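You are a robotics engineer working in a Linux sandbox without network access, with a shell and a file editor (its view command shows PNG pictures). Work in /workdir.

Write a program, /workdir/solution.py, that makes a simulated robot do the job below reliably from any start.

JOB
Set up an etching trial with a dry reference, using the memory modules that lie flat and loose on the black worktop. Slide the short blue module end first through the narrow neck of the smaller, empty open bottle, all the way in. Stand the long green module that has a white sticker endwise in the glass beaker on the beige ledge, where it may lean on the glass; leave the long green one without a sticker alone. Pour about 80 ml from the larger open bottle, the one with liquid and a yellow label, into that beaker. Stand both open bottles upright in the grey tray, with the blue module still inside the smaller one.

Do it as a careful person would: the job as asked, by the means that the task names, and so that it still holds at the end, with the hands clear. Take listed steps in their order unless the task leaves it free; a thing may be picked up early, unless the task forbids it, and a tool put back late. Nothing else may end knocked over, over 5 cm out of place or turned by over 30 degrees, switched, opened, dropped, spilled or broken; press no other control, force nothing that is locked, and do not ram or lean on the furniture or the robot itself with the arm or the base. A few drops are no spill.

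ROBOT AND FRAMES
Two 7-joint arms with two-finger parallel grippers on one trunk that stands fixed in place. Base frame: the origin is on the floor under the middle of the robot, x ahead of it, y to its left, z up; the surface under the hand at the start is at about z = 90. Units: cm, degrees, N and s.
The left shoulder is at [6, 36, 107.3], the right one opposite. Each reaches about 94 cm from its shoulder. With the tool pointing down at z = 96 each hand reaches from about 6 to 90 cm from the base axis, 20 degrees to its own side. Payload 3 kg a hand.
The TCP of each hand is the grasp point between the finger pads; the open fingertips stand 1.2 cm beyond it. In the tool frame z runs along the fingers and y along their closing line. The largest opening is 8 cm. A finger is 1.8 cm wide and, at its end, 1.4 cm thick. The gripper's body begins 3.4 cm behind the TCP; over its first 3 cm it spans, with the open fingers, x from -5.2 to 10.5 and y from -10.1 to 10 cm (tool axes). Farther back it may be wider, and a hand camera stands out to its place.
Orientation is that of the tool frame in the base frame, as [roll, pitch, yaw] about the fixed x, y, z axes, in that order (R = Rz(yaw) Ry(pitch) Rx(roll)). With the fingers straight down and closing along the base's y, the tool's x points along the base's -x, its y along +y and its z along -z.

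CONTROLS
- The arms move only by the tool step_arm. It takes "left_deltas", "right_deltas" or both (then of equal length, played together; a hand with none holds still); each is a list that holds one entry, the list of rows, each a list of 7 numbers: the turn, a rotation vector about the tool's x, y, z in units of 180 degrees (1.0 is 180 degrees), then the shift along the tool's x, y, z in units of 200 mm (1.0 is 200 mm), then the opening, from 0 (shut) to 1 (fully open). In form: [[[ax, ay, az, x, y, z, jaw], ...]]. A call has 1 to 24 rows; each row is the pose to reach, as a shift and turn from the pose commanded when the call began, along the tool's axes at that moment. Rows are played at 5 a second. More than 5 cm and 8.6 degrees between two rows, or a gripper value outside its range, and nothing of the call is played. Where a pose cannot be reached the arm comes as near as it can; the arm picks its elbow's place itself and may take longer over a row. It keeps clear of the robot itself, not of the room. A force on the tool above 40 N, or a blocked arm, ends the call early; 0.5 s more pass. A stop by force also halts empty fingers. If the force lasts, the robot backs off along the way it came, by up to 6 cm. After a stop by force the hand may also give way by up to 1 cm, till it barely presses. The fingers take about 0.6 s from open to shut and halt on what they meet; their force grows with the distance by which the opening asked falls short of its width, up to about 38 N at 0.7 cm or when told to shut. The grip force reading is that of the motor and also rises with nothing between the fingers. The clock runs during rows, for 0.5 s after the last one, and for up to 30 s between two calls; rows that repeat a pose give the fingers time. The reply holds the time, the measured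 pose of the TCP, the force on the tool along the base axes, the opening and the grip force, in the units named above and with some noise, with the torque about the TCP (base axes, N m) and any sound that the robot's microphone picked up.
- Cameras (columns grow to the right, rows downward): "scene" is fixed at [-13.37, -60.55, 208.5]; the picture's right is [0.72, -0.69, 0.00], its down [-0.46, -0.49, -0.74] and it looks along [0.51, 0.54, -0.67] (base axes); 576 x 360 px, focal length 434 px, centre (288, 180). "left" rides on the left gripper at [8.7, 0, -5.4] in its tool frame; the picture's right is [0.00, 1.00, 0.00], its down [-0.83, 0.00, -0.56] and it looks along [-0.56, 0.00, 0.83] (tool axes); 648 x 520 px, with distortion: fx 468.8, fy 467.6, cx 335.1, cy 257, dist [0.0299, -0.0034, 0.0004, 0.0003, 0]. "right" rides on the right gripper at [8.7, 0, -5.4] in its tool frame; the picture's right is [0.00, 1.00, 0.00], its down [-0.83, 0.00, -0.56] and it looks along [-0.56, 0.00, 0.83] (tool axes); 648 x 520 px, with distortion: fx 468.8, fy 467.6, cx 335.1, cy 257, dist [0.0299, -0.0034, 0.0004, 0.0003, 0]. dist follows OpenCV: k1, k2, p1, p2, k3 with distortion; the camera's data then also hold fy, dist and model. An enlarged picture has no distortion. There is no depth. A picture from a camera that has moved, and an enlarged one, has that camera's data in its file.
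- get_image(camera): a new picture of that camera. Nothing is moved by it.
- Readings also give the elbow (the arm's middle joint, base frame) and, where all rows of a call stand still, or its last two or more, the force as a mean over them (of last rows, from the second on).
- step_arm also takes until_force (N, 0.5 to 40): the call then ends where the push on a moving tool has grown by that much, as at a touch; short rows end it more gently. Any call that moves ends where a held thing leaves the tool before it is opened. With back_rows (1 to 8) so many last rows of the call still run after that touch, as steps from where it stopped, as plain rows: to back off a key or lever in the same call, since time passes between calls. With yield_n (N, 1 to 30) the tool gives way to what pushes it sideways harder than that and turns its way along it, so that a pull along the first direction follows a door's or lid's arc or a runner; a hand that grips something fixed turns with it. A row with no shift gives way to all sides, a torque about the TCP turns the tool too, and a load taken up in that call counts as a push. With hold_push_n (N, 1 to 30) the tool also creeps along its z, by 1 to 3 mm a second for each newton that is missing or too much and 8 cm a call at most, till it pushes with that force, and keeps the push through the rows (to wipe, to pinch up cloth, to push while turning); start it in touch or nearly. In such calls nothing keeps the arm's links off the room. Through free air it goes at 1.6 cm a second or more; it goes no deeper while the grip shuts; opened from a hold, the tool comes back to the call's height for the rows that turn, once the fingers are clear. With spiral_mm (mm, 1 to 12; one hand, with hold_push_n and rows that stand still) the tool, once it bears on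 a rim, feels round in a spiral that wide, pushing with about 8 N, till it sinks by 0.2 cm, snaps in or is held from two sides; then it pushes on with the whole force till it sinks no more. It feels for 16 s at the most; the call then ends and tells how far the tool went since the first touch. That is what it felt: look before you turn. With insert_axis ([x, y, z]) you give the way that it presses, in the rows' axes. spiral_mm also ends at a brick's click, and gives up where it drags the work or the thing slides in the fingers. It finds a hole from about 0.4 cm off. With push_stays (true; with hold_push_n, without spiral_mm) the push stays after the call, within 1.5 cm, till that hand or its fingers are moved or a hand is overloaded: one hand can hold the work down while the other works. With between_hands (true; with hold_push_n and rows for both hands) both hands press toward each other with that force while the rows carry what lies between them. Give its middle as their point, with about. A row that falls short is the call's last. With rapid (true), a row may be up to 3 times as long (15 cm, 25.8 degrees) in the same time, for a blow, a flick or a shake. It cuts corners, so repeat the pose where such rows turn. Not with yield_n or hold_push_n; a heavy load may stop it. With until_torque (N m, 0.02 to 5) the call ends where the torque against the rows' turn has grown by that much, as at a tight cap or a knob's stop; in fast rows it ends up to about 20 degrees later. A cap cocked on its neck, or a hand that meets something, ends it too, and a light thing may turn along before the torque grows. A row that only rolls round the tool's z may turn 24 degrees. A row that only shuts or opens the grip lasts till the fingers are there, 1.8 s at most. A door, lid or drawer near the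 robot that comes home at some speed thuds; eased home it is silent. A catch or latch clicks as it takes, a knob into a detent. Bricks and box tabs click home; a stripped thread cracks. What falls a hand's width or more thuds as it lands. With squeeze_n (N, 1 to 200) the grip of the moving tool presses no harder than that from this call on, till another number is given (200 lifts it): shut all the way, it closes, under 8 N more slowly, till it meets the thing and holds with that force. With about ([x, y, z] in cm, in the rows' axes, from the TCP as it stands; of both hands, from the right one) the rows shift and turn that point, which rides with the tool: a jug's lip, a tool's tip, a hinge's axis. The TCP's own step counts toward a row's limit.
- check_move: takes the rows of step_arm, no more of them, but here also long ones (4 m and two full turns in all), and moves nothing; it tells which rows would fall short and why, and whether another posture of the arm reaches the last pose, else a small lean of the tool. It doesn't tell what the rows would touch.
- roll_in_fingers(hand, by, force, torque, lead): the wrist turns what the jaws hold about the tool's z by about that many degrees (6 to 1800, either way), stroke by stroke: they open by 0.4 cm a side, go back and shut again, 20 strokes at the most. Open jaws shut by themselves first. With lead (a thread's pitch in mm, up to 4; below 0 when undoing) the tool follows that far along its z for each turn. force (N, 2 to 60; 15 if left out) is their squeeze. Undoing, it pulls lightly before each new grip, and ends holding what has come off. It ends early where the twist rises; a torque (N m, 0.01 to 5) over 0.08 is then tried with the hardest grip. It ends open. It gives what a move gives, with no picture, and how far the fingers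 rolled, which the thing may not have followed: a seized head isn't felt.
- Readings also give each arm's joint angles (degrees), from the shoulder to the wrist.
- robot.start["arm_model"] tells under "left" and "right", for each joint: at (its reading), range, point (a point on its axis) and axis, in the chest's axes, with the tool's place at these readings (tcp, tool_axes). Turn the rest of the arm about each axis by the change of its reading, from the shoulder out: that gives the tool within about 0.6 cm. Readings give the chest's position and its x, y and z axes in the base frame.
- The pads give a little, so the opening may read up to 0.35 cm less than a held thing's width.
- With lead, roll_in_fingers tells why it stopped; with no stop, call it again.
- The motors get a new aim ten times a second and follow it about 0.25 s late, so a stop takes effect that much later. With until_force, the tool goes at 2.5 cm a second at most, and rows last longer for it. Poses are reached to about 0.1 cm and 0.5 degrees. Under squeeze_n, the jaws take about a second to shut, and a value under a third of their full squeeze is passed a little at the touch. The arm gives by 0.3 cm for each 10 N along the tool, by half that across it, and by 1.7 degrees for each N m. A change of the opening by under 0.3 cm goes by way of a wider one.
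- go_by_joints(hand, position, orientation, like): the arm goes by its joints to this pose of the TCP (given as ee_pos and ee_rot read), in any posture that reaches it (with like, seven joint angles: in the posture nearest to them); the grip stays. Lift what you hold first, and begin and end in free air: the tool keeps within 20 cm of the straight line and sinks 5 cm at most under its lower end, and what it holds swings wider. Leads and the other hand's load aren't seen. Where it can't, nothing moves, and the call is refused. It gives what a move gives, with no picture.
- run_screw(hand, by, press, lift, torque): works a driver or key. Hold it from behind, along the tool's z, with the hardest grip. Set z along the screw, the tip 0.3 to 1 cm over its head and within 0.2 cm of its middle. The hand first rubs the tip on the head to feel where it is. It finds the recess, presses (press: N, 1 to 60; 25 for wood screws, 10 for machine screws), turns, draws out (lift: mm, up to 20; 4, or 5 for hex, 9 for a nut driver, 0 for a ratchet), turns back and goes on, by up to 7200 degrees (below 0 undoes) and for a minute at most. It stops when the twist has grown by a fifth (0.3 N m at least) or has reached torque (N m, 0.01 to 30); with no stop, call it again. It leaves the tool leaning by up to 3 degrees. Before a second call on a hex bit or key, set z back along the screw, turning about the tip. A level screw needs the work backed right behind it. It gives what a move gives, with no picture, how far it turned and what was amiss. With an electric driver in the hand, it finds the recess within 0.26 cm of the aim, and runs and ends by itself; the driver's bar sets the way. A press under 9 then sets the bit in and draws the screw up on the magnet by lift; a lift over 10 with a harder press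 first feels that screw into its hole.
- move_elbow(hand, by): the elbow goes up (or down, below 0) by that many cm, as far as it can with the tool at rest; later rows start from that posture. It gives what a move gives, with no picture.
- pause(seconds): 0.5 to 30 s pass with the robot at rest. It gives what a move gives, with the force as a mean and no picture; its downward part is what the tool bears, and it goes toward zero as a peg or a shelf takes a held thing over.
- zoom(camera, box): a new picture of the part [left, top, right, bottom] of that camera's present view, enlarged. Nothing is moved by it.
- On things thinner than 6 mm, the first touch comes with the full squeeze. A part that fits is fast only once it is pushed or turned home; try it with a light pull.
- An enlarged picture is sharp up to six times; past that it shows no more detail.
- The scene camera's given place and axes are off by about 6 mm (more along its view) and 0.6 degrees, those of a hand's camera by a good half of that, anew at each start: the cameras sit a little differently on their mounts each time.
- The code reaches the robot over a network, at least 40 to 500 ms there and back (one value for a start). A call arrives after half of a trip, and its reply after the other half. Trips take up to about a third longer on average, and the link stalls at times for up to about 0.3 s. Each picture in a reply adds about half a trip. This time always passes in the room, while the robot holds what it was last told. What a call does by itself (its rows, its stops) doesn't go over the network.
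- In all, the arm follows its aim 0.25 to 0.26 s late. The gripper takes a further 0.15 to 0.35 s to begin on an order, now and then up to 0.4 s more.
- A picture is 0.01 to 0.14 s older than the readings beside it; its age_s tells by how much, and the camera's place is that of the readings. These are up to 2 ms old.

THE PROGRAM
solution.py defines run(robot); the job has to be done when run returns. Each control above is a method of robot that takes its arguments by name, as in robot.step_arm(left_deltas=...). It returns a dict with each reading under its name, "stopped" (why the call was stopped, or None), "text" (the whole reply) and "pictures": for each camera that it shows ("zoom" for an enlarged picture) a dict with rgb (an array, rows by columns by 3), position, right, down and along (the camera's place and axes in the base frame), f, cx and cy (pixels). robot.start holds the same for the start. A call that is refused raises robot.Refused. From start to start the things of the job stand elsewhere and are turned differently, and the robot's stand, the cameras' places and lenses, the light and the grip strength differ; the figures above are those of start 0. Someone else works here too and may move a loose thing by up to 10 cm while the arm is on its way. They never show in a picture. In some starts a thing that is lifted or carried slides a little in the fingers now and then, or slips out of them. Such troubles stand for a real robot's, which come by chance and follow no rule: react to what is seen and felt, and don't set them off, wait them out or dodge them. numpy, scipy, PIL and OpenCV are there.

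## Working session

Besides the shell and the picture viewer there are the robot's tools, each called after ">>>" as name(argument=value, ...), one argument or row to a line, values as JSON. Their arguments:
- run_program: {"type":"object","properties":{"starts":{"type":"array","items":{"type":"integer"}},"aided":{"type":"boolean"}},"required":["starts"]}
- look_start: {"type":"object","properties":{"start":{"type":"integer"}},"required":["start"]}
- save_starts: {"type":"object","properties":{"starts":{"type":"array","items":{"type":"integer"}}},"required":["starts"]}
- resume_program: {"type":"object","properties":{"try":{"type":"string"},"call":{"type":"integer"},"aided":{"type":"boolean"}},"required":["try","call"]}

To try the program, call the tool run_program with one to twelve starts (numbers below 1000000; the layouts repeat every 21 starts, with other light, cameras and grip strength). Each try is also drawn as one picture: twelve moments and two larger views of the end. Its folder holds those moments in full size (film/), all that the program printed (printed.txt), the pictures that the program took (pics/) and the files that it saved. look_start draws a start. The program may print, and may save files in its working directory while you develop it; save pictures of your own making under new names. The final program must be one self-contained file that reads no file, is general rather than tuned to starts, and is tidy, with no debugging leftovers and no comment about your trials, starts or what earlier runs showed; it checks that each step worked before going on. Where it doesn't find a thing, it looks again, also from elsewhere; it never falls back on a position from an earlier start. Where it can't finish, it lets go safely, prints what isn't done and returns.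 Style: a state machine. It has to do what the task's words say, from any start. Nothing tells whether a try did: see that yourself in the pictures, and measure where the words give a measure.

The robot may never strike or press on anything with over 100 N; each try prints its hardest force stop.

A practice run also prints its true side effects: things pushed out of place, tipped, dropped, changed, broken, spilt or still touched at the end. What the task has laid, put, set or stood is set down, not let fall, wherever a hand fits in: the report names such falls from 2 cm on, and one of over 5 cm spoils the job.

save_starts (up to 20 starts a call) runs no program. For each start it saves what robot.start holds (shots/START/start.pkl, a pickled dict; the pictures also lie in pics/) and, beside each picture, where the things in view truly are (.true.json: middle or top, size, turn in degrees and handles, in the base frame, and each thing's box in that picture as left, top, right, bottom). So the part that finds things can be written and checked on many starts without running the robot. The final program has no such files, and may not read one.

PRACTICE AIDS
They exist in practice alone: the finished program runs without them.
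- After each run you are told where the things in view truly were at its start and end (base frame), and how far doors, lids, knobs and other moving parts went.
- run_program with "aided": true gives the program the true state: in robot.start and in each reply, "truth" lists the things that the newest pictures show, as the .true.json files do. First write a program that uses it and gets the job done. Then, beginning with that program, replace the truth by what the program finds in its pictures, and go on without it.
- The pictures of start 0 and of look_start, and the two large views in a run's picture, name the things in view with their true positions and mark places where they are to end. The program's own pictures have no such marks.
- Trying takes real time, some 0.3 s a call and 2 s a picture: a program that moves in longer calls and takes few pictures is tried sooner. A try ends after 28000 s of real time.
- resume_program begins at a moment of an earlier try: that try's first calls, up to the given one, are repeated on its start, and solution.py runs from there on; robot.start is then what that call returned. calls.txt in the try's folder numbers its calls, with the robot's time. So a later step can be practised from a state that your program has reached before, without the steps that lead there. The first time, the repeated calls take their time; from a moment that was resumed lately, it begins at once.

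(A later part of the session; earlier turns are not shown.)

>>> run_program(
  starts=[105,106,108,112,115,118,122,125],
  aided=true,
)

```text
start 105: the program ran to its end; ended at 592 s after 211 calls; force stops 0; side effects: none; picture: runs/018_start105/film.png
truly, at the start (base frame, cm): laptop memory module middle [68.6, -5.7, 90.5], turned 72.0 degrees; column stand middle [98.9, 21.9, 118.0], turned -90.0 degrees; memory module middle [70.1, -4.0, 90.2], turned -99.0 degrees; beaker top [58.4, 2.9, 90.4], turned -142.0 degrees; etchant bottle middle [48.7, 22.3, 96.8], turned 178.0 degrees; lab beaker middle [58.5, 3.0, 94.7], turned -142.0 degrees; laptop tray middle [39.4, -18.2, 91.6], turned 82.0 degrees; sample bottle middle [60.2, -25.4, 94.7], turned -2.0 degrees; bluish PTFE tubing middle [81.9, 26.5, 105.7]; luer collar middle [84.6, 24.6, 108.0], turned -150.0 degrees; luer socket middle [85.1, 23.7, 108.1], turned -150.0 degrees; white vent plug middle [80.8, 19.8, 103.4], turned -90.0 degrees; bluish PTFE tubing middle [82.9, 16.7, 105.7]; thin PTFE tubing middle [89.6, 16.3, 116.0]; white vent plug middle [80.0, 25.0, 101.4], turned -90.0 degrees; luer socket middle [84.5, 14.4, 107.0], turned -145.0 degrees
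truly, at the end (base frame, cm): laptop memory module middle [40.1, -13.5, 94.1], turned 116.0 degrees; sample bottle top [40.1, -13.6, 90.8], turned 35.0 degrees; column stand middle [98.9, 21.9, 118.0], turned -90.0 degrees; memory module middle [59.1, 2.6, 96.3], turned -19.0 degrees; beaker top [58.4, 2.9, 90.4], turned -142.0 degrees; etchant bottle middle [38.8, -22.4, 97.2], turned 135.0 degrees; lab beaker middle [58.5, 3.0, 94.7], turned -142.0 degrees; laptop tray middle [39.4, -18.2, 91.6], turned 82.0 degrees; sample bottle middle [40.1, -13.6, 95.1], turned 35.0 degrees; pump plug middle [55.7, -47.7, 107.0], turned -90.0 degrees
truly, parts that move: pump speed dial turns from 0 (shut) to 270 (open) degrees: 129.6 at the start, 129.6 to 129.6 on the way, 129.6 at the end; white tube clamp turns from 0 (shut) to 60 (open) degrees: -0 at the start, -0 to -0 on the way, -0 at the end; pump rotor turns from 0 (shut) to 360 (open) degrees: -0 at the start, -0 to -0 on the way, -0 at the end; tube clamp catch slides from 0 (shut) to 5 (open) mm: -0 at the start, -0 to -0 on the way, -0 at the end; pump power switch turns from -14 (shut) to 14 (open) degrees: 14 at the start, 14 to 14 on the way, 14 at the end

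start 106: the program ran to its end; ended at 754 s after 236 calls; force stops 0; side effects: none; picture: runs/018_start106/film.png
truly, at the start (base frame, cm): laptop memory module middle [58.6, -10.7, 90.5], turned 72.0 degrees; sample bottle top [35.1, -22.0, 90.4], turned 43.0 degrees; column stand middle [88.9, 16.9, 118.0], turned -90.0 degrees; memory module middle [60.1, -9.0, 90.2], turned -99.0 degrees; etchant bottle middle [31.7, 20.1, 96.8], turned -165.0 degrees; lab beaker middle [44.8, 19.0, 94.7], turned -91.0 degrees; laptop tray middle [27.8, 0.8, 91.6], turned 89.0 degrees; sample bottle middle [35.1, -22.0, 94.7], turned 43.0 degrees; bluish PTFE tubing middle [71.9, 21.5, 105.7]; luer collar middle [74.6, 19.6, 108.0], turned -150.0 degrees; luer socket middle [75.1, 18.7, 108.1], turned -150.0 degrees; thin PTFE tubing middle [79.6, 11.3, 116.0]; thin PTFE tubing middle [83.8, 17.0, 117.0]; white vent plug middle [70.0, 20.0, 101.4], turned -90.0 degrees; white vent plug middle [70.8, 14.8, 103.4], turned -90.0 degrees; bluish PTFE tubing middle [75.6, 16.7, 104.7]
truly, at the end (base frame, cm): laptop memory module middle [27.4, 4.5, 94.2], turned 105.0 degrees; sample bottle top [27.3, 4.8, 90.8], turned 58.0 degrees; column stand middle [88.9, 16.9, 118.0], turned -90.0 degrees; memory module middle [45.2, 18.1, 96.2], turned -60.0 degrees; etchant bottle middle [27.8, -3.0, 97.2], turned 150.0 degrees; lab beaker middle [44.8, 19.0, 94.7], turned -91.0 degrees; laptop tray middle [27.8, 0.8, 91.6], turned 89.0 degrees; sample bottle middle [27.3, 4.8, 95.1], turned 58.0 degrees; flow cell middle [66.8, 7.2, 94.3], turned -112.0 degrees; memory module middle [63.3, -6.4, 90.1], turned -99.0 degrees; memory module middle [63.8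, 19.0, 93.3], turned -116.0 degrees; memory module middle [62.9, 22.1, 91.9], turned -116.0 degrees; thin PTFE tubing middle [79.6, 11.3, 116.0]; memory module middle [63.5, 20.9, 91.9], turned -116.0 degrees; memory module middle [64.9, 18.7, 92.0], turned -116.0 degrees; slotted board rack middle [64.4, 20.3, 91.5], turned -116.0 degrees
truly, parts that move: white tube clamp turns from 0 (shut) to 60 (open) degrees: -0 at the start, -0 to -0 on the way, -0 at the end; tube clamp catch slides from 0 (shut) to 5 (open) mm: -0 at the start, -0 to -0 on the way, -0 at the end; pump rotor turns from 0 (shut) to 360 (open) degrees: -0 at the start, -0 to -0 on the way, -0 at the end

start 108: the program ran to its end; ended at 747 s after 260 calls; force stops 2, the hardest at 40 N; side effects: none; picture: runs/018_start108/film.png
truly, at the start (base frame, cm): laptop memory module middle [58.6, -5.7, 90.5], turned 72.0 degrees; sample bottle top [42.4, -27.1, 90.4], turned 135.0 degrees; column stand middle [88.9, 21.9, 118.0], turned -90.0 degrees; memory module middle [60.1, -4.0, 90.2], turned -99.0 degrees; etchant bottle middle [40.7, 20.9, 96.8], turned -13.0 degrees; lab beaker middle [42.1, -2.9, 94.7], turned 177.0 degrees; laptop tray middle [27.4, -6.9, 91.6], turned 87.0 degrees; sample bottle middle [42.4, -27.1, 94.7], turned 135.0 degrees; luer socket middle [72.1, 5.2, 114.5], turned -91.0 degrees; luer collar middle [72.1, 5.5, 113.6], turned -91.0 degrees; thick silicone tubing middle [72.7, 7.4, 108.7]; thin PTFE tubing middle [74.5, -1.9, 115.4]; luer collar middle [71.8, 5.9, 105.6], turned -84.0 degrees; luer socket middle [74.5, 14.4, 107.0], turned -145.0 degrees; luer collar middle [75.4, 11.1, 107.8], turned -145.0 degrees;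 luer socket middle [71.3, 5.7, 104.8], turned -84.0 degrees
truly, at the end (base frame, cm): laptop memory module middle [27.1, -12.1, 94.2], turned 91.0 degrees; column stand middle [88.9, 21.9, 118.0], turned -90.0 degrees; memory module middle [42.8, -3.1, 96.3], turned -14.0 degrees; beaker top [42.1, -2.9, 90.4], turned 180.0 degrees; etchant bottle middle [27.9, -3.0, 97.2], turned -161.0 degrees; lab beaker middle [42.2, -2.9, 94.7], turned 180.0 degrees; laptop tray middle [27.4, -6.9, 91.6], turned 87.0 degrees; sample bottle middle [27.1, -11.7, 95.1], turned 135.0 degrees; pump plug middle [45.7, -47.7, 107.0], turned -90.0 degrees; pump speed dial middle [79.1, -10.5, 108.0], turned to 129.6 degrees (shut 0.0, open 270.0); white vent plug middle [70.0, 25.0, 101.4], turned -90.0 degrees
truly, parts that move: pump speed dial turns from 0 (shut) to 270 (open) degrees: 129.6 at the start, 129.6 to 129.6 on the way, 129.6 at the end; white tube clamp turns from 0 (shut) to 60 (open) degrees: -0 at the start, -0 to -0 on the way, -0 at the end; pump power switch turns from -14 (shut) to 14 (open) degrees: 14 at the start, 14 to 14 on the way, 14 at the end; tube clamp catch slides from 0 (shut) to 5 (open) mm: -0 at the start, -0 to -0 on the way, -0 at the end; pump rotor turns from 0 (shut) to 360 (open) degrees: -0 at the start, -0 to -0 on the way, -0 at the end

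start 112: the program ran to its end; ended at 786 s after 273 calls; force stops 0; side effects: none; picture: runs/018_start112/film.png
truly, at the start (base frame, cm): laptop memory module middle [63.6, -5.7, 90.5], turned 72.0 degrees; sample bottle top [54.6, -20.0, 90.4], turned -32.0 degrees; column stand middle [93.9, 21.9, 118.0], turned -90.0 degrees; memory module middle [65.1, -4.0, 90.2], turned -99.0 degrees; beaker top [53.5, 15.5, 90.4], turned 1.0 degrees; etchant bottle middle [42.7, 24.6, 96.8], turned -7.0 degrees; lab beaker middle [53.3, 15.5, 94.7], turned 1.0 degrees; laptop tray middle [40.9, 6.1, 91.6], turned 93.0 degrees; sample bottle middle [54.6, -20.0, 94.7], turned -32.0 degrees; luer collar middle [80.6, -9.7, 109.2], turned -86.0 degrees; thin PTFE tubing middle [79.5, -1.9, 115.4]; pump plug middle [50.7, -47.7, 107.0], turned -90.0 degrees; pump speed dial middle [84.1, -10.5, 108.0], turned to 129.6 degrees (shut 0.0, open 270.0); thick silicone tubing middle [79.6, -13.0, 102.3]; bluish PTFE tubing middle [76.9, 26.5, 105.7]; luer collar middle [79.6, 24.6, 108.0], turned -150.0 degrees
truly, at the end (base frame, cm): laptop memory module middle [40.2, 10.6, 94.2], turned 96.0 degrees; sample bottle top [40.2, 10.9, 90.8], turned -31.0 degrees; column stand middle [93.9, 21.9, 118.0], turned -90.0 degrees; memory module middle [54.2, 15.7, 96.3], turned 17.0 degrees; beaker top [53.5, 15.5, 90.4], turned 1.0 degrees; etchant bottle middle [41.2, 2.4, 97.2], turned -22.0 degrees; lab beaker middle [53.3, 15.5, 94.7], turned 1.0 degrees; laptop tray middle [40.9, 6.1, 91.6], turned 93.0 degrees; sample bottle middle [40.2, 10.9, 95.1], turned -31.0 degrees; thin PTFE tubing middle [84.6, 16.3, 116.0]; white vent plug middle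 [75.0, 25.0, 101.4], turned -90.0 degrees; luer collar middle [80.4, 11.1, 107.8], turned -145.0 degrees; blue ported cap middle [76.7, 19.1, 97.6], turned -90.0 degrees; pump plug middle [50.7, -47.7, 107.0], turned -90.0 degrees; blue ported cap middle [76.4, 25.0, 96.6], turned -90.0 degrees; thin PTFE tubing middle [88.8, 22.0, 117.0]
truly, parts that move: pump speed dial turns from 0 (shut) to 270 (open) degrees: 129.6 at the start, 129.6 to 129.6 on the way, 129.6 at the end; white tube clamp turns from 0 (shut) to 60 (open) degrees: -0 at the start, -0 to -0 on the way, -0 at the end; max key slides from 0 (shut) to 2 (open) mm: -0 at the start, -0 to -0 on the way, -0 at the end; pump power switch turns from -14 (shut) to 14 (open) degrees: 14 at the start, 14 to 14 on the way, 14 at the end; pump rotor turns from 0 (shut) to 360 (open) degrees: -0 at the start, -0 to -0 on the way, -0 at the end; tube clamp catch slides from 0 (shut) to 5 (open) mm: -0 at the start, -0 to -0 on the way, -0 at the end

start 115: the program ran to its end; ended at 706 s after 258 calls; force stops 0; side effects: none; picture: runs/018_start115/film.png
truly, at the start (base frame, cm): laptop memory module middle [63.6, -0.7, 90.5], turned 72.0 degrees; sample bottle top [44.4, -27.0, 90.4], turned 55.0 degrees; column stand middle [93.9, 26.9, 118.0], turned -90.0 degrees; memory module middle [65.1, 1.0, 90.2], turned -99.0 degrees; beaker top [36.0, 21.3, 90.4], turned 122.0 degrees; etchant bottle middle [44.7, 35.2, 96.8], turned 97.0 degrees; lab beaker middle [36.1, 21.1, 94.7], turned 122.0 degrees; laptop tray middle [34.9, 0.3, 91.6], turned 79.0 degrees; sample bottle middle [44.4, -27.0, 94.7], turned 55.0 degrees; luer collar middle [80.6, -4.7, 109.2],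 turned -86.0 degrees; thick silicone tubing middle [79.6, -8.0, 102.3]; pump speed dial middle [84.1, -5.5, 108.0], turned to 129.6 degrees (shut 0.0, open 270.0); pump power switch middle [83.5, -5.7, 104.7], turned to 14.0 degrees (shut -14.0, open 14.0); max key middle [83.2, -2.5, 103.9], slid to -0.0 (shut 0.0, open 0.2); white vent plug middle [75.8, 24.8, 103.4], turned -90.0 degrees; bluish PTFE tubing middle [76.9, 31.5, 105.7]
truly, at the end (base frame, cm): laptop memory module middle [34.2, -3.9, 94.2], turned 80.0 degrees; column stand middle [93.9, 26.9, 118.0], turned -90.0 degrees; memory module middle [37.6, 21.8, 96.8], turned 15.0 degrees; beaker top [36.0, 21.3, 90.4], turned 121.0 degrees; etchant bottle middle [35.8, 3.9, 97.2], turned 48.0 degrees; lab beaker middle [36.1, 21.2, 94.7], turned 121.0 degrees; laptop tray middle [34.9, 0.3, 91.6], turned 79.0 degrees; sample bottle middle [34.0, -4.0, 95.1], turned 55.0 degrees; thin PTFE tubing middle [84.6, 21.3, 116.0]; luer collar middle [80.4, 16.1, 107.8], turned -145.0 degrees; pump plug middle [50.7, -42.7, 107.0], turned -90.0 degrees; blue ported cap middle [76.7, 24.1, 97.6], turned -90.0 degrees; blue ported cap middle [76.4, 30.0, 96.6], turned -90.0 degrees; thin PTFE tubing middle [88.8, 27.0, 117.0]; memory module middle [68.8, 29.0, 93.3], turned -116.0 degrees
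truly, parts that move: pump speed dial turns from 0 (shut) to 270 (open) degrees: 129.6 at the start, 129.6 to 129.6 on the way, 129.6 at the end; pump power switch turns from -14 (shut) to 14 (open) degrees: 14 at the start, 14 to 14 on the way, 14 at the end; max key slides from 0 (shut) to 2 (open) mm: -0 at the start, -0 to -0 on the way, -0 at the end; white tube clamp turns from 0 (shut) to 60 (open) degrees: -0 at the start, -0 to -0 on the way, -0 at the end; tube clamp catch slides from 0 (shut) to 5 (open) mm: -0 at the start, -0 to -0 on the way, -0 at the end; pump rotor turns from 0 (shut) to 360 (open) degrees: -0 at the start, -0 to -0 on the way, -0 at the end

start 118: the program ran to its end; ended at 294 s after 134 calls; force stops 0; side effects: none; picture: runs/018_start118/film.png
truly, at the start (base frame, cm): laptop memory module middle [63.6, -5.7, 90.5], turned 72.0 degrees; column stand middle [93.9, 21.9, 118.0], turned -90.0 degrees; memory module middle [65.1, -4.0, 90.2], turned -99.0 degrees; beaker top [51.0, 12.1, 90.4], turned 102.0 degrees; etchant bottle middle [48.8, 24.3, 96.8], turned -142.0 degrees; lab beaker middle [51.0, 11.9, 94.7], turned 102.0 degrees; laptop tray middle [34.8, 1.8, 91.6], turned 71.0 degrees; sample bottle middle [43.5, -27.3, 94.7], turned 23.0 degrees; bluish PTFE tubing middle [76.9, 26.5, 105.7]; luer collar middle [79.6, 24.6, 108.0], turned -150.0 degrees; luer socket middle [80.1, 23.7, 108.1], turned -150.0 degrees; white vent plug middle [75.8, 19.8, 103.4], turned -90.0 degrees; bluish PTFE tubing middle [77.9, 16.7, 105.7]; thin PTFE tubing middle [84.6, 16.3, 116.0]; white vent plug middle [75.0, 25.0, 101.4], turned -90.0 degrees; luer socket middle [79.5, 14.4, 107.0], turned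 -145.0 degrees
truly, at the end (base frame, cm): laptop memory module middle [63.5, -5.8, 90.5], turned 71.0 degrees; sample bottle top [43.5, -27.3, 90.4], turned 23.0 degrees; column stand middle [93.9, 21.9, 118.0], turned -90.0 degrees; memory module middle [64.6, -3.7, 90.2], turned -100.0 degrees; etchant bottle middle [48.8, 24.3, 96.8], turned -142.0 degrees; lab beaker middle [51.0, 11.9, 94.7], turned 102.0 degrees; laptop tray middle [34.8, 1.8, 91.6], turned 71.0 degrees; sample bottle middle [43.5, -27.3, 94.7], turned 23.0 degrees; white tube clamp middle [79.8, -6.9, 98.8], turned to -0.0 degrees (shut 0.0, open 60.0); memory module middle [68.3, -1.4, 90.1], turned -99.0 degrees; pump speed dial middle [84.1, -10.5, 108.0], turned to 129.6 degrees (shut 0.0, open 270.0); thin PTFE tubing middle [73.2, 7.3, 97.2]; blue ported cap middle [79.4, 9.1, 97.6], turned -90.0 degrees; pump cord middle [72.8, -27.2, 91.8]; flow cell middle [71.8, 12.2, 94.3], turned -112.0 degrees; peristaltic pump middle [89.2, -6.1, 102.5], turned -86.0 degrees
truly, parts that move: pump speed dial turns from 0 (shut) to 270 (open) degrees: 129.6 at the start, 129.6 to 129.6 on the way, 129.6 at the end; white tube clamp turns from 0 (shut) to 60 (open) degrees: -0 at the start, -0 to -0 on the way, -0 at the end

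start 122: the program ran to its end; ended at 561 s after 197 calls; force stops 0; side effects: none; picture: runs/018_start122/film.png
truly, at the start (base frame, cm): laptop memory module middle [63.6, -0.7, 90.5], turned 72.0 degrees; sample bottle top [54.0, -26.2, 90.4], turned -106.0 degrees; column stand middle [93.9, 26.9, 118.0], turned -90.0 degrees; memory module middle [65.1, 1.0, 90.2], turned -99.0 degrees; beaker top [54.5, 35.4, 90.4], turned -134.0 degrees; etchant bottle middle [43.7, 28.7, 96.8], turned 170.0 degrees; lab beaker middle [54.6, 35.5, 94.7], turned -134.0 degrees; laptop tray middle [35.2, 6.9, 91.6], turned 17.0 degrees; sample bottle middle [54.0, -26.2, 94.7], turned -106.0 degrees; bluish PTFE tubing middle [76.9, 31.5, 105.7]; luer collar middle [79.6, 29.6, 108.0], turned -150.0 degrees; luer socket middle [80.1, 28.7, 108.1], turned -150.0 degrees; white vent plug middle [75.0, 30.0, 101.4], turned -90.0 degrees; white vent plug middle [75.8, 24.8, 103.4], turned -90.0 degrees; bluish PTFE tubing middle [77.9, 21.7, 105.7]; blue ported cap middle [76.3, 30.0, 96.6], turned -90.0 degrees
truly, at the end (base frame, cm): laptop memory module middle [30.7, 5.2, 94.2], turned 123.0 degrees; sample bottle top [30.6, 5.5, 90.8], turned -76.0 degrees; column stand middle [93.9, 26.9, 118.0], turned -90.0 degrees; memory module middle [55.9, 34.5, 96.8], turned -32.0 degrees; beaker top [54.5, 35.4, 90.4], turned -134.0 degrees; etchant bottle middle [39.0, 8.3, 97.2], turned 125.0 degrees; lab beaker middle [54.6, 35.5, 94.7], turned -134.0 degrees; laptop tray middle [35.2, 6.9, 91.6], turned 17.0 degrees; sample bottle middle [30.6, 5.5, 95.1], turned -76.0 degrees; blue ported cap middle [76.6, 24.2, 97.6], turned -90.0 degrees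; pump plug middle [50.7, -42.7, 107.0], turned -90.0 degrees; thin PTFE tubing middle [88.8, 27.1, 117.0]; blue ported cap middle [76.3, 30.0, 96.6], turned -90.0 degrees; memory module middle [68.8, 29.1, 93.3], turned -116.0 degrees
truly, parts that move: white tube clamp turns from 0 (shut) to 60 (open) degrees: -0 at the start, -0 to -0 on the way, -0 at the end; tube clamp catch slides from 0 (shut) to 5 (open) mm: -0 at the start, -0 to -0 on the way, -0 at the end

start 125: the program ran to its end; ended at 649 s after 225 calls; force stops 0; side effects: none; picture: runs/018_start125/film.png
truly, at the start (base frame, cm): laptop memory module middle [58.6, -10.7, 90.5], turned 72.0 degrees; sample bottle top [42.4, -30.0, 90.4], turned 13.0 degrees; column stand middle [88.9, 16.9, 118.0], turned -90.0 degrees; memory module middle [60.1, -9.0, 90.2], turned -99.0 degrees; beaker top [45.8, 8.9, 90.4], turned 147.0 degrees; etchant bottle middle [27.1, 28.7, 96.8], turned 129.0 degrees; lab beaker middle [45.9, 8.8, 94.7], turned 147.0 degrees; laptop tray middle [29.5, -1.7, 91.6], turned -98.0 degrees; sample bottle middle [42.4, -30.0, 94.7], turned 13.0 degrees; luer collar middle [74.6, 19.6, 108.0], turned -150.0 degrees; luer socket middle [75.1, 18.7, 108.1], turned -150.0 degrees; bluish PTFE tubing middle [71.9, 21.5, 105.7]; thin PTFE tubing middle [79.6, 11.3, 116.0]; thin PTFE tubing middle [83.8, 17.1, 117.0]; bluish PTFE tubing middle [72.9, 11.7, 105.7]; white vent plug middle [70.8, 14.8, 103.4], turned -90.0 degrees
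truly, at the end (base frame, cm): laptop memory module middle [28.9, -6.8, 94.2], turned -107.0 degrees; sample bottle top [28.9, -6.6, 90.8], turned 43.0 degrees; column stand middle [88.9, 16.9, 118.0], turned -90.0 degrees; memory module middle [46.8, 8.7, 96.3], turned 2.0 degrees; beaker top [45.8, 8.9, 90.4], turned 147.0 degrees; etchant bottle middle [29.9, 2.5, 97.2], turned 103.0 degrees; lab beaker middle [45.9, 8.8, 94.7], turned 147.0 degrees; laptop tray middle [29.5, -1.7, 91.6], turned -98.0 degrees; sample bottle middle [28.9, -6.6, 95.1], turned 43.0 degrees; pump plug middle [45.7, -52.7, 107.0], turned -90.0 degrees; thin PTFE tubing middle [79.6, 11.3, 116.0]; blue ported cap middle [71.6, 14.2, 97.6], turned -90.0 degrees; blue ported cap middle [71.3, 20.0, 96.6], turned -90.0 degrees; memory module middle [63.8, 19.1, 93.3], turned -116.0 degrees; pump speed dial middle [79.1, -15.5, 108.0], turned to 129.6 degrees (shut 0.0, open 270.0)
truly, parts that move: pump speed dial turns from 0 (shut) to 270 (open) degrees: 129.6 at the start, 129.6 to 129.6 on the way, 129.6 at the end; pump power switch turns from -14 (shut) to 14 (open) degrees: 14 at the start, 14 to 14 on the way, 14 at the end; max key slides from 0 (shut) to 2 (open) mm: -0 at the start, -0 to -0 on the way, -0 at the end; white tube clamp turns from 0 (shut) to 60 (open) degrees: -0 at the start, -0 to -0 on the way, -0 at the end; pump rotor turns from 0 (shut) to 360 (open) degrees: -0 at the start, -0 to -0 on the way, -0 at the end; tube clamp catch slides from 0 (shut) to 5 (open) mm: -0 at the start, -0 to -0 on the way, -0 at the end; zero key slides from 0 (shut) to 2 (open) mm: -0 at the start, -0 to -0 on the way, -0 at the end; reverse key slides from 0 (shut) to 2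 (open) mm: -0 at the start, -0 to -0 on the way, -0 at the end
```

```bash
cd /workdir; for n in 118 108; do echo "#### $n"; grep -v -E '^  [0-9]+ ' runs/018_start$n/log.txt | cut -c1-170; done
```

```text
#### 118
== orient real 0
== survey real 9
  find tray 0.93 0.96 [34.53  1.74]
  find beaker 0.78 0.84 [50.79 12.13]
  find etchant 0.79 0.98 [48.65 24.24]
  find sample 0.85 0.95 [ 43.3  -27.22]
  find blue 0.95 1.00 [63.43 -5.59]
== pick_module real 60
  near blue 0.96 [0.22 0.01 0.03]
  near blue 0.96 [-0.01 -0.08  0.06]
  module 0.93 [ 0.38 -0.17  0.1 ] [-0.16 -1.48 -0.92]
== insert real 110
  module 0.96 [ 0.   -0.04  0.03] [ 1.69 -0.81 -0.24]
  near sample 0.37 [ 0.27  0.15 -0.08]
INSERT: the sample is not where it was
== recover real 124
== survey real 126
  still tray 0.26 0.24
  find tray 0.59 0.62 [48.41  2.24]
  find tray 0.57 0.59 [ 49.66 -28.62]
  find tray 0.56 0.62 [48.4   0.38]
  still beaker 0.00 0.00
  find beaker 0.48 0.20 [ 28.36 -22.06]
  still etchant 0.00 0.00
  still sample 0.19 11.82
  still sample 0.86 0.08
== insert real 272
  module 0.94 [-0.03 -0.02  0.11] [-1.56 -0.85 -0.25]
  near sample 0.40 [ 0.26  0.19 -0.07]
INSERT: the sample is not where it was
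== recover real 282
== survey real 284
  still tray 0.31 0.24
  find tray 0.59 0.64 [ 49.58 -28.63]
  find tray 0.59 0.63 [ 48.96 -28.96]
  find tray 0.58 0.66 [48.4   2.77]
  still beaker 0.30 14.31
  find beaker 0.39 0.31 [ 27.98 -22.23]
  still etchant 0.00 0.00
  still sample 0.20 11.78
  still sample 0.89 0.22
== insert real 359
  module 0.96 [ 0.01  0.01 -0.05] [1.03 0.75 0.33]
  near sample 0.41 [ 0.29  0.16 -0.07]
INSERT: the sample is not where it was
== recover real 370
== survey real 373
  still tray 0.18 0.05
  find tray 0.64 0.54 [ 66.72 -34.11]
  find tray 0.58 0.63 [ 49.26 -28.64]
  find tray 0.56 0.59 [ 71.67 -34.69]
  still beaker 0.00 0.00
  find beaker 0.52 0.38 [ 60.44 -21.91]
  find beaker 0.34 0.25 [ 63.39 -11.44]
  still etchant 0.00 0.00
  find etchant 0.43 0.21 [ 62.   -12.74]
  still sample 0.27 0.74
  find sample 0.42 0.18 [ 64.91 -11.89]
  still sample 0.86 0.11
== insert real 439
  module 0.95 [ 0.07 -0.03  0.02] [-0.01  0.53  0.1 ]
  near sample 0.40 [ 0.29  0.18 -0.08]
INSERT: the sample is not where it was
== recover real 450
== survey real 451
  still tray 0.30 0.22
  find tray 0.65 0.62 [ 49.5  -28.85]
  find tray 0.62 0.69 [48.4   2.76]
  find tray 0.52 0.66 [48.06  3.4 ]
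  still beaker 0.08 0.00
  find beaker 0.38 0.15 [ 28.15 -22.27]
  still etchant 0.00 0.00
  still sample 0.21 11.79
  still sample 0.89 0.36
== insert real 535
  module 0.95 [-0.05  0.03  0.01] [-0.91 -0.77 -0.22]
  near sample 0.38 [ 0.26  0.14 -0.08]
INSERT: the sample is not where it was
== recover real 548
== survey real 550
  still tray 0.36 0.54
  find tray 0.66 0.63 [ 67.69 -36.08]
  find tray 0.65 0.62 [ 67.69 -34.89]
  find tray 0.50 0.49 [59.21 -0.79]
  still beaker 0.66 0.53
  still etchant 0.00 0.00
  still sample 0.03 15.00
  still sample 0.82 0.46
== insert real 608
  module 0.96 [-0.02  0.02 -0.06] [1.54 0.51 0.24]
  near sample 0.41 [ 0.26  0.14 -0.09]
INSERT: the sample is not where it was
== recover real 630
== give_up real 632
Not done: the blue module into the small bottle; the green module into the beaker; 80 ml into the beaker; the large bottle into the tray; the small bottle into the tray
END real 663
#### 108
== orient real 0
== survey real 8
  find tray 0.97 0.99 [27.49 -6.78]
  find beaker 0.87 0.88 [41.94 -2.65]
  find etchant 0.70 0.97 [40.68 21.02]
  find sample 0.80 0.86 [ 42.32 -26.92]
  find blue 0.91 0.97 [58.64 -5.46]
== pick_module real 62
  near blue 0.94 [-0.07 -0.34  0.01]
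  near blue 0.96 [-0.    0.05  0.06]
  module 0.94 [ 0.33 -0.02  0.15] [-0.43 -4.56  0.59]
== insert real 113
  module 0.98 [ 0.09  0.05 -0.01] [0.63 0.31 0.13]
  near sample 0.52 [ 0.05 -0.08 -0.07]
  error [ 1.32 -0.01 -0.09] 0.7619231033693903
  module 0.97 [-0.09 -0.01  0.06] [ 0.13 -0.15 -0.41]
  near sample 0.60 [-0.   -0.07  0.02]
  error [ 0.62 -0.05 -0.11] 0.16313618407098263
  module 0.98 [ 0.08  0.01 -0.03] [-0.09  0.01  0.1 ]
  near sample 0.68 [ 0.    0.02 -0.04]
  error [0.04 0.05 0.09] 0.0909643376751586
  module 0.84 [-0.18  0.02  0.32] [ 1.01 12.62  0.48]
Done: the blue module into the small bottle.
== survey real 177
  still tray 0.97 0.05
  still beaker 0.87 0.06
  still etchant 0.70 0.06
  still sample 0.79 0.06
  find green 0.96 0.96 [59.51 -3.53]
== pick_module real 258
  near green 0.86 [ 0.1  -0.1   0.04]
  near green 0.92 [-0.05  0.02 -0.02]
  module 0.94 [ 0.06 -0.04  0.03] [-1.14 -1.23  0.48]
== stand real 327
  module 0.98 [-0.04 -0.02 -0.04] [-0.27  0.24 -0.21]
  near beaker 0.83 [0.03 0.39 0.11]
  module 0.97 [ 0.01 -0.01  0.02] [-0.09  0.17  0.06]
  near beaker 0.79 [0.   0.12 0.08]
  module 0.95 [-0.   -0.03  0.02] [0.81 0.03 0.05]
  near beaker 0.76 [0.   0.07 0.06]
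  module 0.60 [ 1.69  0.13 -0.02] [-1.01 -1.4  -1.18]
Done: the green module into the beaker.
== survey real 402
  still tray 0.97 0.05
  still beaker 0.82 0.44
  still etchant 0.71 0.09
  still sample 0.78 0.02
== pick_bottle real 420
  near etchant 0.89 [-0.01 -0.09  0.01]
  near etchant 0.92 [ 0.03 -0.05 -0.04]
== pour real 572
  near beaker 0.78 [-0.16 -1.11  0.02]
  near beaker 0.72 [-0.15 -0.2   0.  ]
  near beaker 0.76 [0.01 0.01 0.02]
At 86.5 degrees 36 ml have been poured.
At 91.6 degrees 79 ml have been poured.
Done: 80 ml into the beaker.
== stow real 1140
  near tray 0.92 [-0.15 -0.07 -0.05]
  near tray 0.93 [-0.03 -0.01  0.01]
  near tray 0.92 [-0.02  0.04 -0.02]
STOW: the left arm fell short
== recover real 1241
== survey real 1241
  still tray 0.94 0.18
  still beaker 0.37 15.54
  find beaker 0.36 0.37 [ 30.34 -14.05]
  still sample 0.75 0.10
== stow real 1273
STOW: the right arm stopped: stopped (right hand): the force on the tool passed its limit at 40 N (the readings are from after the stop); the commanded pose is now the me
== recover real 1284
== survey real 1284
  still tray 0.90 0.19
  still beaker 0.35 15.54
  find beaker 0.38 0.39 [ 29.53 -14.04]
  find beaker 0.35 0.37 [ 30.37 -14.07]
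  still sample 0.76 0.06
== stow real 1305
STOW: the right arm stopped: stopped (right hand): the force on the tool passed its limit at 40 N (the readings are from after the stop); the commanded pose is now the me
== recover real 1314
== survey real 1314
  still tray 0.89 0.21
  still beaker 0.36 15.53
  still sample 0.75 0.08
== stow real 1341
  POSTURE [-140.   51.  157.  142.   37.  138.  -75.] [-100.   76.  138.  147.   31.  115.  -41.]
  near tray 0.94 [-0.    0.02 -0.03]
STOW: the left arm fell short
== recover real 1411
== survey real 1411
  still tray 0.00 0.00
  still beaker 0.00 0.00
  still sample 0.00 0.00
  still tray 0.93 0.18
== stow real 1517
STOW: there is no view of the tray
== recover real 1536
== survey real 1536
  still tray 0.90 0.26
  still beaker -0.06 0.54
  find beaker 0.34 0.31 [25.21 -5.64]
  still sample 0.70 0.09
== stow real 1585
  near tray 0.95 [ 0.34  0.15 -0.1 ]
  near tray 0.92 [ 0.07  0.05 -0.04]
  near tray 0.86 [ 0.04 -0.06  0.08]
  near etchant 0.85 [-0.01 -0.09 -0.02]
Done: the large bottle into the tray.
== survey real 1687
  REFUSED go_by_joints right [ 25.8 -18.2 146.5] [-21. -42.   5. 116.  77. 133.  49.] it found no way there; nothing moved
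  still tray 0.98 0.39
  still beaker 0.79 0.97
  find beaker 0.79 0.80 [42.07 -2.73]
  still etchant 0.84 0.27
  still sample 0.74 0.09
== pick_bottle real 1741
  near sample 0.78 [-0.04 -0.04  0.03]
  near sample 0.81 [-0.05 -0.01 -0.07]
== stow real 1846
  near tray 0.91 [-0.37 -0.23 -0.03]
  near tray 0.89 [-0.01 -0.01 -0.05]
  near tray 0.89 [ 0.   -0.01 -0.01]
  near sample 0.80 [-0.03 -0.05  0.04]
Done: the small bottle into the tray.
== check real 1937
  still tray 0.97 0.08
  still beaker 0.80 0.10
  still etchant 0.79 0.28
  still sample 0.79 0.07
The job is done.
END real 1997
```

```bash
cd /workdir && cat > dev/sum.sh <<'E'
#!/bin/sh
# usage: sum.sh RUN : the non-routine lines of each log
for d in /workdir/runs/$1_start*; do echo "#### $d"; grep -v -E '^  [0-9]+ |^  (near|still|find|module|error)|^== |^Done' $d/log.txt | cut -c1-150; echo "   low:" $(awk '/^  near/ && $3<0.62 {printf "%s:%s ", $2, $3} /^  module/ && $2<0.85 {printf "module:%s ", $2}' $d/log.txt); done
E
chmod +x dev/sum.sh; dev/sum.sh 018 | grep -v INSERT; ls runs/018_start118/v | head -20
```

```text
#### /workdir/runs/018_start105
At 86.5 degrees 42 ml have been poured.
At 90.8 degrees 66 ml have been poured.
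At 92.5 degrees 84 ml have been poured.
STOW: the left arm stopped: stopped in row 12 (left hand): the held thing left the tool; the commanded pose is now the measured one
The job is done.
END real 1580
   low: sample:0.60 module:0.80
#### /workdir/runs/018_start106
  POSTURE [  8.   1.  10.  77.  14. 133.  25.] [ -8.   1.  27.  77.  13. 133.  25.]
  POSTURE [  8.   1.  10.  77.  14. 133.  24.] [ -8.   1.  27.  77.  13. 133.  25.]
  POSTURE [  8.   2.  10.  77.  14. 134.  24.] [ -8.   1.  27.  77.  13. 133.  25.]
  POSTURE [-51.  40. 107.  78. -10. 132.  60.] [-34.  67. 126.  75. -26. 141.  88.]
  POSTURE [-47.  41. 106.  86. -10. 135.  49.] [-26.  76. 127.  82. -23. 146.  87.]
  POSTURE [-46.  38. 104.  81. -11. 131.  45.] [-37.  56. 115.  80. -21. 135.  62.]
  REFUSED go_by_joints right [ 27.4  -2.1 111.9] [ -30.   37.  111.  118.  -35.  112. -109.] it found no way there; nothing moved
At 86.5 degrees 38 ml have been poured.
At 91.3 degrees 77 ml have been poured.
STOW: the left arm fell short
STOW: the right arm finds no way to the side
STOW: the right arm finds no way to the side
STOW: the right arm finds no way to the side
STOW: the right arm finds no way to the side
STOW: the left arm stopped: stopped in row 7 (left hand): the force on the tool changed by as much as was asked; the commanded pose now lies on the ro
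Not done: the small bottle into the tray
END real 2148
   low: sample:0.54
#### /workdir/runs/018_start108
At 86.5 degrees 36 ml have been poured.
At 91.6 degrees 79 ml have been poured.
STOW: the left arm fell short
STOW: the right arm stopped: stopped (right hand): the force on the tool passed its limit at 40 N (the readings are from after the stop); the commande
STOW: the right arm stopped: stopped (right hand): the force on the tool passed its limit at 40 N (the readings are from after the stop); the commande
  POSTURE [-140.   51.  157.  142.   37.  138.  -75.] [-100.   76.  138.  147.   31.  115.  -41.]
STOW: the left arm fell short
STOW: there is no view of the tray
  REFUSED go_by_joints right [ 25.8 -18.2 146.5] [-21. -42.   5. 116.  77. 133.  49.] it found no way there; nothing moved
The job is done.
END real 1997
   low: sample:0.52 sample:0.60 module:0.84 module:0.60
#### /workdir/runs/018_start112
  POSTURE [ 73.  28. -89.  66.  26. 144.  -7.] [  69.   45. -105.   63.   36.  152.  -23.]
At 86.5 degrees 41 ml have been poured.
At 91.0 degrees 72 ml have been poured.
At 91.9 degrees 80 ml have been poured.
STOW: the left arm fell short
STOW: there is no way to the tray with this grasp
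STOW: the left arm fell short
The job is done.
END real 2124
   low: sample:0.60 sample:0.57 sample:0.51 module:0.80
#### /workdir/runs/018_start115
STAND: the right arm stopped: stopped in row 8 (right hand): the held thing left the tool; the commanded pose is now the measured one
  POSTURE [ 26.   1.  45. 111. -50.  51.  84.] [ 46.   1.  25. 111. -50.  51.  84.]
  POSTURE [ 26.   1.  45. 111. -50.  52.  84.] [ 46.   1.  25. 111. -50.  51.  84.]
  POSTURE [ 26.   1.  45. 111. -50.  52.  84.] [ 46.   1.  25. 111. -50.  51.  84.]
STAND: there is no way to the beaker with this grasp
  POSTURE [ 71.  23. -84.  69.  18. 141.  -9.] [  64.   49. -110.   65.   33.  152.  -35.]
At 86.5 degrees 43 ml have been poured.
At 90.7 degrees 74 ml have been poured.
At 91.4 degrees 77 ml have been poured.
The job is done.
END real 1808
   low: sample:0.56 sample:0.61 sample:0.57
#### /workdir/runs/018_start118
Not done: the blue module into the small bottle; the green module into the beaker; 80 ml into the beaker; the large bottle into the tray; the small bo
END real 663
   low: sample:0.37 sample:0.40 sample:0.41 sample:0.40 sample:0.38 sample:0.41
#### /workdir/runs/018_start122
At 86.5 degrees 45 ml have been poured.
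At 90.5 degrees 69 ml have been poured.
At 91.8 degrees 85 ml have been poured.
  POSTURE [   6.   -1.   -3.   97.   -0.  103. -101.] [  28.   -2.  -24.   97.   -0.  103. -101.]
The job is done.
END real 1399
   low: module:0.81
#### /workdir/runs/018_start125
At 86.5 degrees 9 ml have been poured.
At 91.7 degrees 56 ml have been poured.
At 94.4 degrees 74 ml have been poured.
  POSTURE [-53.  38. 107.  79.  -7. 131.  59.] [-34.  67. 126.  76. -25. 140.  88.]
  POSTURE [-53.  38. 107.  79.  -8. 131.  59.] [-34.  67. 126.  76. -25. 140.  88.]
  POSTURE [-53.  38. 107.  79.  -8. 131.  59.] [-34.  67. 126.  76. -25. 140.  88.]
  POSTURE [-53.  38. 107.  79.  -8. 131.  59.] [-34.  67. 126.  76. -25. 140.  88.]
  POSTURE [-50.  37. 103.  80.  -9. 133.  58.] [-41.  56. 114.  79. -19. 138.  76.]
  POSTURE [-57.  30. 103.  79.  -3. 130.  52.] [-34.  67. 126.  76. -25. 140.  88.]
The job is done.
END real 1850
   low: sample:0.46 sample:0.48 sample:0.48 module:0.74 module:0.73 etchant:0.56
001_orient_l.pkl
001_orient_l.png
002_orient_r.pkl
002_orient_r.png
003_orient_l.pkl
003_orient_l.png
004_orient_r.pkl
004_orient_r.png
007_survey_r.pkl
007_survey_r.png
008_survey_l.pkl
008_survey_l.png
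009_survey_lz.pkl
009_survey_lz.png
010_survey_lz.pkl
010_survey_lz.png
011_survey_lz.pkl
011_survey_lz.png
012_survey_rz.pkl
012_survey_rz.png
```

```bash
cd /workdir && awk '/== stow/{f=1} f' runs/018_start108/log.txt | head -90 | cut -c1-230
```

```text
== stow real 1140
  139 go_b r  t 450.0  [33.0, -68.17, 127.32] F [0.3, 0.7, -0.2] open 4.65 q [-135, 62, 132, 109, -46, 115, 40] 
  140 go_b r  t 457.2  [32.64, -46.15, 125.77] F [-0.6, 0.2, -1.0] open 4.65 q [-140, 62, 141, 126, -13, 106, 14] 
  141 go_b r  t 458.6  [24.17, -28.63, 125.16] F [-0.1, -0.6, 0.2] open 4.65 q [-130, 73, 146, 144, 12, 100, 2] 
  142 go_b r  t 461.1  [36.16, -21.54, 123.52] F [0.6, -0.6, -0.1] open 4.65 q [-118, 50, 144, 133, 3, 86, -70] 
  143 go_b r  t 463.5  [43.78, -17.75, 111.65] F [-0.1, 0.2, 0.7] open 4.65 q [-116, 28, 138, 135, 6, 71, -139] 
  144 zoom right
  near tray 0.92 [-0.15 -0.07 -0.05]
  145 step l  t 467.9  [40.37, 5.87, 109.0] F [0.6, -0.4, -2.6] open 7.08 q [99, 34, -93, 123, 75, 126, 35] 
  146 zoom right
  near tray 0.93 [-0.03 -0.01  0.01]
  147 step l  t 473.2  [34.99, 1.85, 109.14] F [0.5, -0.3, -2.7] open 7.08 q [78, 32, -53, 93, 39, 138, 12] 
  148 zoom right
  near tray 0.92 [-0.02  0.04 -0.02]
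  149 step l  t 478.0  [33.74, 0.98, 109.05] F [0.3, -0.9, -3.3] open 7.08 q [15, 28, 32, 92, 17, 128, 32] ['left hand out of reach, approached as far as the arm can: row 6 (row 6: the arm would meet the other arm; short by 0.6 cm
STOW: the left arm fell short
== recover real 1241
== survey real 1241
  150 go_b r  t 483.1  [32.35, -31.91, 116.58] F [0.0, -1.0, -0.2] open 4.65 q [-102, 43, 127, 127, -12, 123, -82] 
  151 go_b r  t 485.2  [36.13, -27.55, 125.61] F [-0.5, -0.1, -0.4] open 4.65 q [-112, 29, 138, 110, -3, 124, -26] 
  152 go_b r  t 487.4  [38.19, -20.76, 133.23] F [0.6, 0.5, 0.1] open 4.65 q [-116, 18, 144, 94, 5, 125, 35] 
  153 get_image right
  still tray 0.94 0.18
  still beaker 0.37 15.54
  154 zoom right
  find beaker 0.36 0.37 [ 30.34 -14.05]
  still sample 0.75 0.10
== stow real 1273
  155 go_b r  t 492.1  [35.45, -36.32, 128.41] F [0.7, -0.2, 0.1] open 4.65 q [-118, 38, 151, 115, -31, 128, 30] 
  156 go_b r  t 493.7 STOP stopped (right hand): the force on the tool passed its limit at 40 N (the readings are from after the stop); the commanded pose is now the measured one [39.74, -38.72, 125.92] F [-1.6, 0.2, 0.1] open 4.6
STOW: the right arm stopped: stopped (right hand): the force on the tool passed its limit at 40 N (the readings are from after the stop); the commanded pose is now the measured one
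== recover real 1284
== survey real 1284
  157 go_b r  t 495.3  [36.15, -34.14, 128.41] F [0.0, -0.8, -0.8] open 4.65 q [-113, 30, 141, 107, -18, 132, 34] 
  158 go_b r  t 496.8  [38.14, -20.73, 133.26] F [0.3, -0.3, -1.4] open 4.65 q [-111, 20, 141, 94, 4, 125, 37] 
  159 get_image right
  still tray 0.90 0.19
  still beaker 0.35 15.54
  160 zoom right
  find beaker 0.38 0.39 [ 29.53 -14.04]
  161 zoom right
  find beaker 0.35 0.37 [ 30.37 -14.07]
  still sample 0.76 0.06
== stow real 1305
  162 go_b r  t 502.7  [21.24, -43.22, 132.19] F [-0.2, 0.3, -0.1] open 4.65 q [-113, 42, 142, 121, -16, 171, 26] 
  163 go_b r  t 504.9 STOP stopped (right hand): the force on the tool passed its limit at 40 N (the readings are from after the stop); the commanded pose is now the measured one [31.59, -42.19, 125.88] F [-0.2, -0.4, 0.1] open 4.
STOW: the right arm stopped: stopped (right hand): the force on the tool passed its limit at 40 N (the readings are from after the stop); the commanded pose is now the measured one
== recover real 1314
== survey real 1314
  164 go_b r  t 509.0  [28.36, -31.38, 124.4] F [-0.7, 0.3, -0.7] open 4.65 q [-114, 25, 134, 118, 3, 145, 22] 
  165 go_b r  t 510.3  [25.77, -21.85, 134.36] F [0.7, 0.0, 0.1] open 4.65 q [-104, 31, 143, 104, 16, 138, 22] 
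  166 go_b r  t 511.3  [26.61, -15.06, 135.31] F [-0.3, 1.0, 0.2] open 4.65 q [-98, 25, 145, 98, 14, 132, 22] 
  167 go_b r  t 512.5  [38.23, -20.79, 133.19] F [0.0, 0.5, 0.5] open 4.65 q [-111, 20, 141, 94, 4, 125, 37] 
  168 get_image right
  still tray 0.89 0.21
  still beaker 0.36 15.53
  still sample 0.75 0.08
== stow real 1341
  169 go_b r  t 517.8  [27.53, -30.79, 123.28] F [-1.0, 0.4, -0.3] open 4.65 q [-110, 61, 148, 132, -13, 117, 16] 
  170 go_b r  t 519.1  [33.01, -48.85, 123.9] F [0.5, -0.7, 0.1] open 4.65 q [-118, 70, 141, 124, -37, 124, 4] 
  171 go_b r  t 520.5  [32.95, -68.22, 127.26] F [-0.7, -0.3, 0.2] open 4.65 q [-127, 70, 134, 107, -52, 122, 0] 
  172 go_b r  t 528.6  [26.38, -38.21, 135.24] F [0.1, -0.2, -0.4] open 4.65 q [-124, 68, 143, 119, 8, 115, -34] 
  173 go_b r  t 530.4  [12.67, -25.81, 127.5] F [-0.2, 0.2, 0.4] open 4.65 q [-140, 51, 157, 142, 37, 138, -75] 
  POSTURE [-140.   51.  157.  142.   37.  138.  -75.] [-100.   76.  138.  147.   31.  115.  -41.]
  174 go_b r  t 533.6  [39.96, -22.92, 110.74] F [0.1, -0.7, -0.1] open 4.65 q [-109, 24, 126, 128, 5, 96, -62] 
  175 zoom right
  near tray 0.94 [-0.    0.02 -0.03]
  176 step l  t 536.8  [32.15, -0.29, 108.99] F [0.2, -0.8, -2.3] open 7.08 q [21, 33, 36, 85, 5, 135, 25] ['left hand out of reach, approached as far as the arm can: row 7 (row 7: the arm would meet the other arm; short by 0.4 cm
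STOW: the left arm fell short
== recover real 1411
== survey real 1411
  still tray 0.00 0.00
  still beaker 0.00 0.00
  still sample 0.00 0.00
  177 go_b r  t 563.2  [36.12, -26.09, 112.74] F [-0.5, 0.1, 0.3] open 4.65 q [-112, 41, 132, 135, -6, 96, -60] 
  178 go_b r  t 564.4  [34.97, -29.34, 116.1] F [0.4, -0.9, 0.8] open 4.65 q [-119, 55, 140, 139, -13, 94, -60] 
  179 go_b r  t 565.5  [37.05, -35.34, 121.08] F [-0.4, 0.2, 0.5] open 4.65 q [-123, 67, 140, 138, -19, 90, -57] 
  180 get_image right
  still tray 0.93 0.18
== stow real 1517
  181 go_b r  t 568.1  [33.15, -36.29, 128.54] F [0.2, -1.2, -0.6] open 4.65 q [-123, 65, 149, 127, -17, 104, -62] 
  182 go_b r  t 569.4  [27.95, -47.35, 126.56] F [-1.3, 0.6, 0.3] open 4.65 q [-135, 59, 145, 121, -20, 126, -42] 
  183 go_b r  t 570.9  [33.01, -68.07, 127.32] F [0.0, 0.0, 0.0] open 4.65 q [-133, 64, 133, 108, -48, 116, -49] 
STOW: there is no view of the tray
== recover real 1536
== survey real 1536
  184 go_b r  t 579.5  [5.01, -72.46, 112.75] F [-0.8, 0.5, 0.2] open 4.65 q [-149, 32, 88, 112, -40, 142, -24] 
  185 go_b r  t 581.8  [13.27, -63.69, 112.25] F [0.0, 0.6, 0.0] open 4.65 q [-96, 7, 37, 121, -21, 140, -22] 
  186 go_b r  t 583.8  [15.09, -53.6, 117.83] F [-1.0, 1.0, 0.2] open 4.65 q [-51, -21, -8, 131, -2, 137, -20] 
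  187 go_b r  t 585.5  [20.05, -32.25, 140.09] F [0.1, -0.7, 0.4] open 4.65 q [-20, -39, 7, 101, 14, 150, 0] 
```

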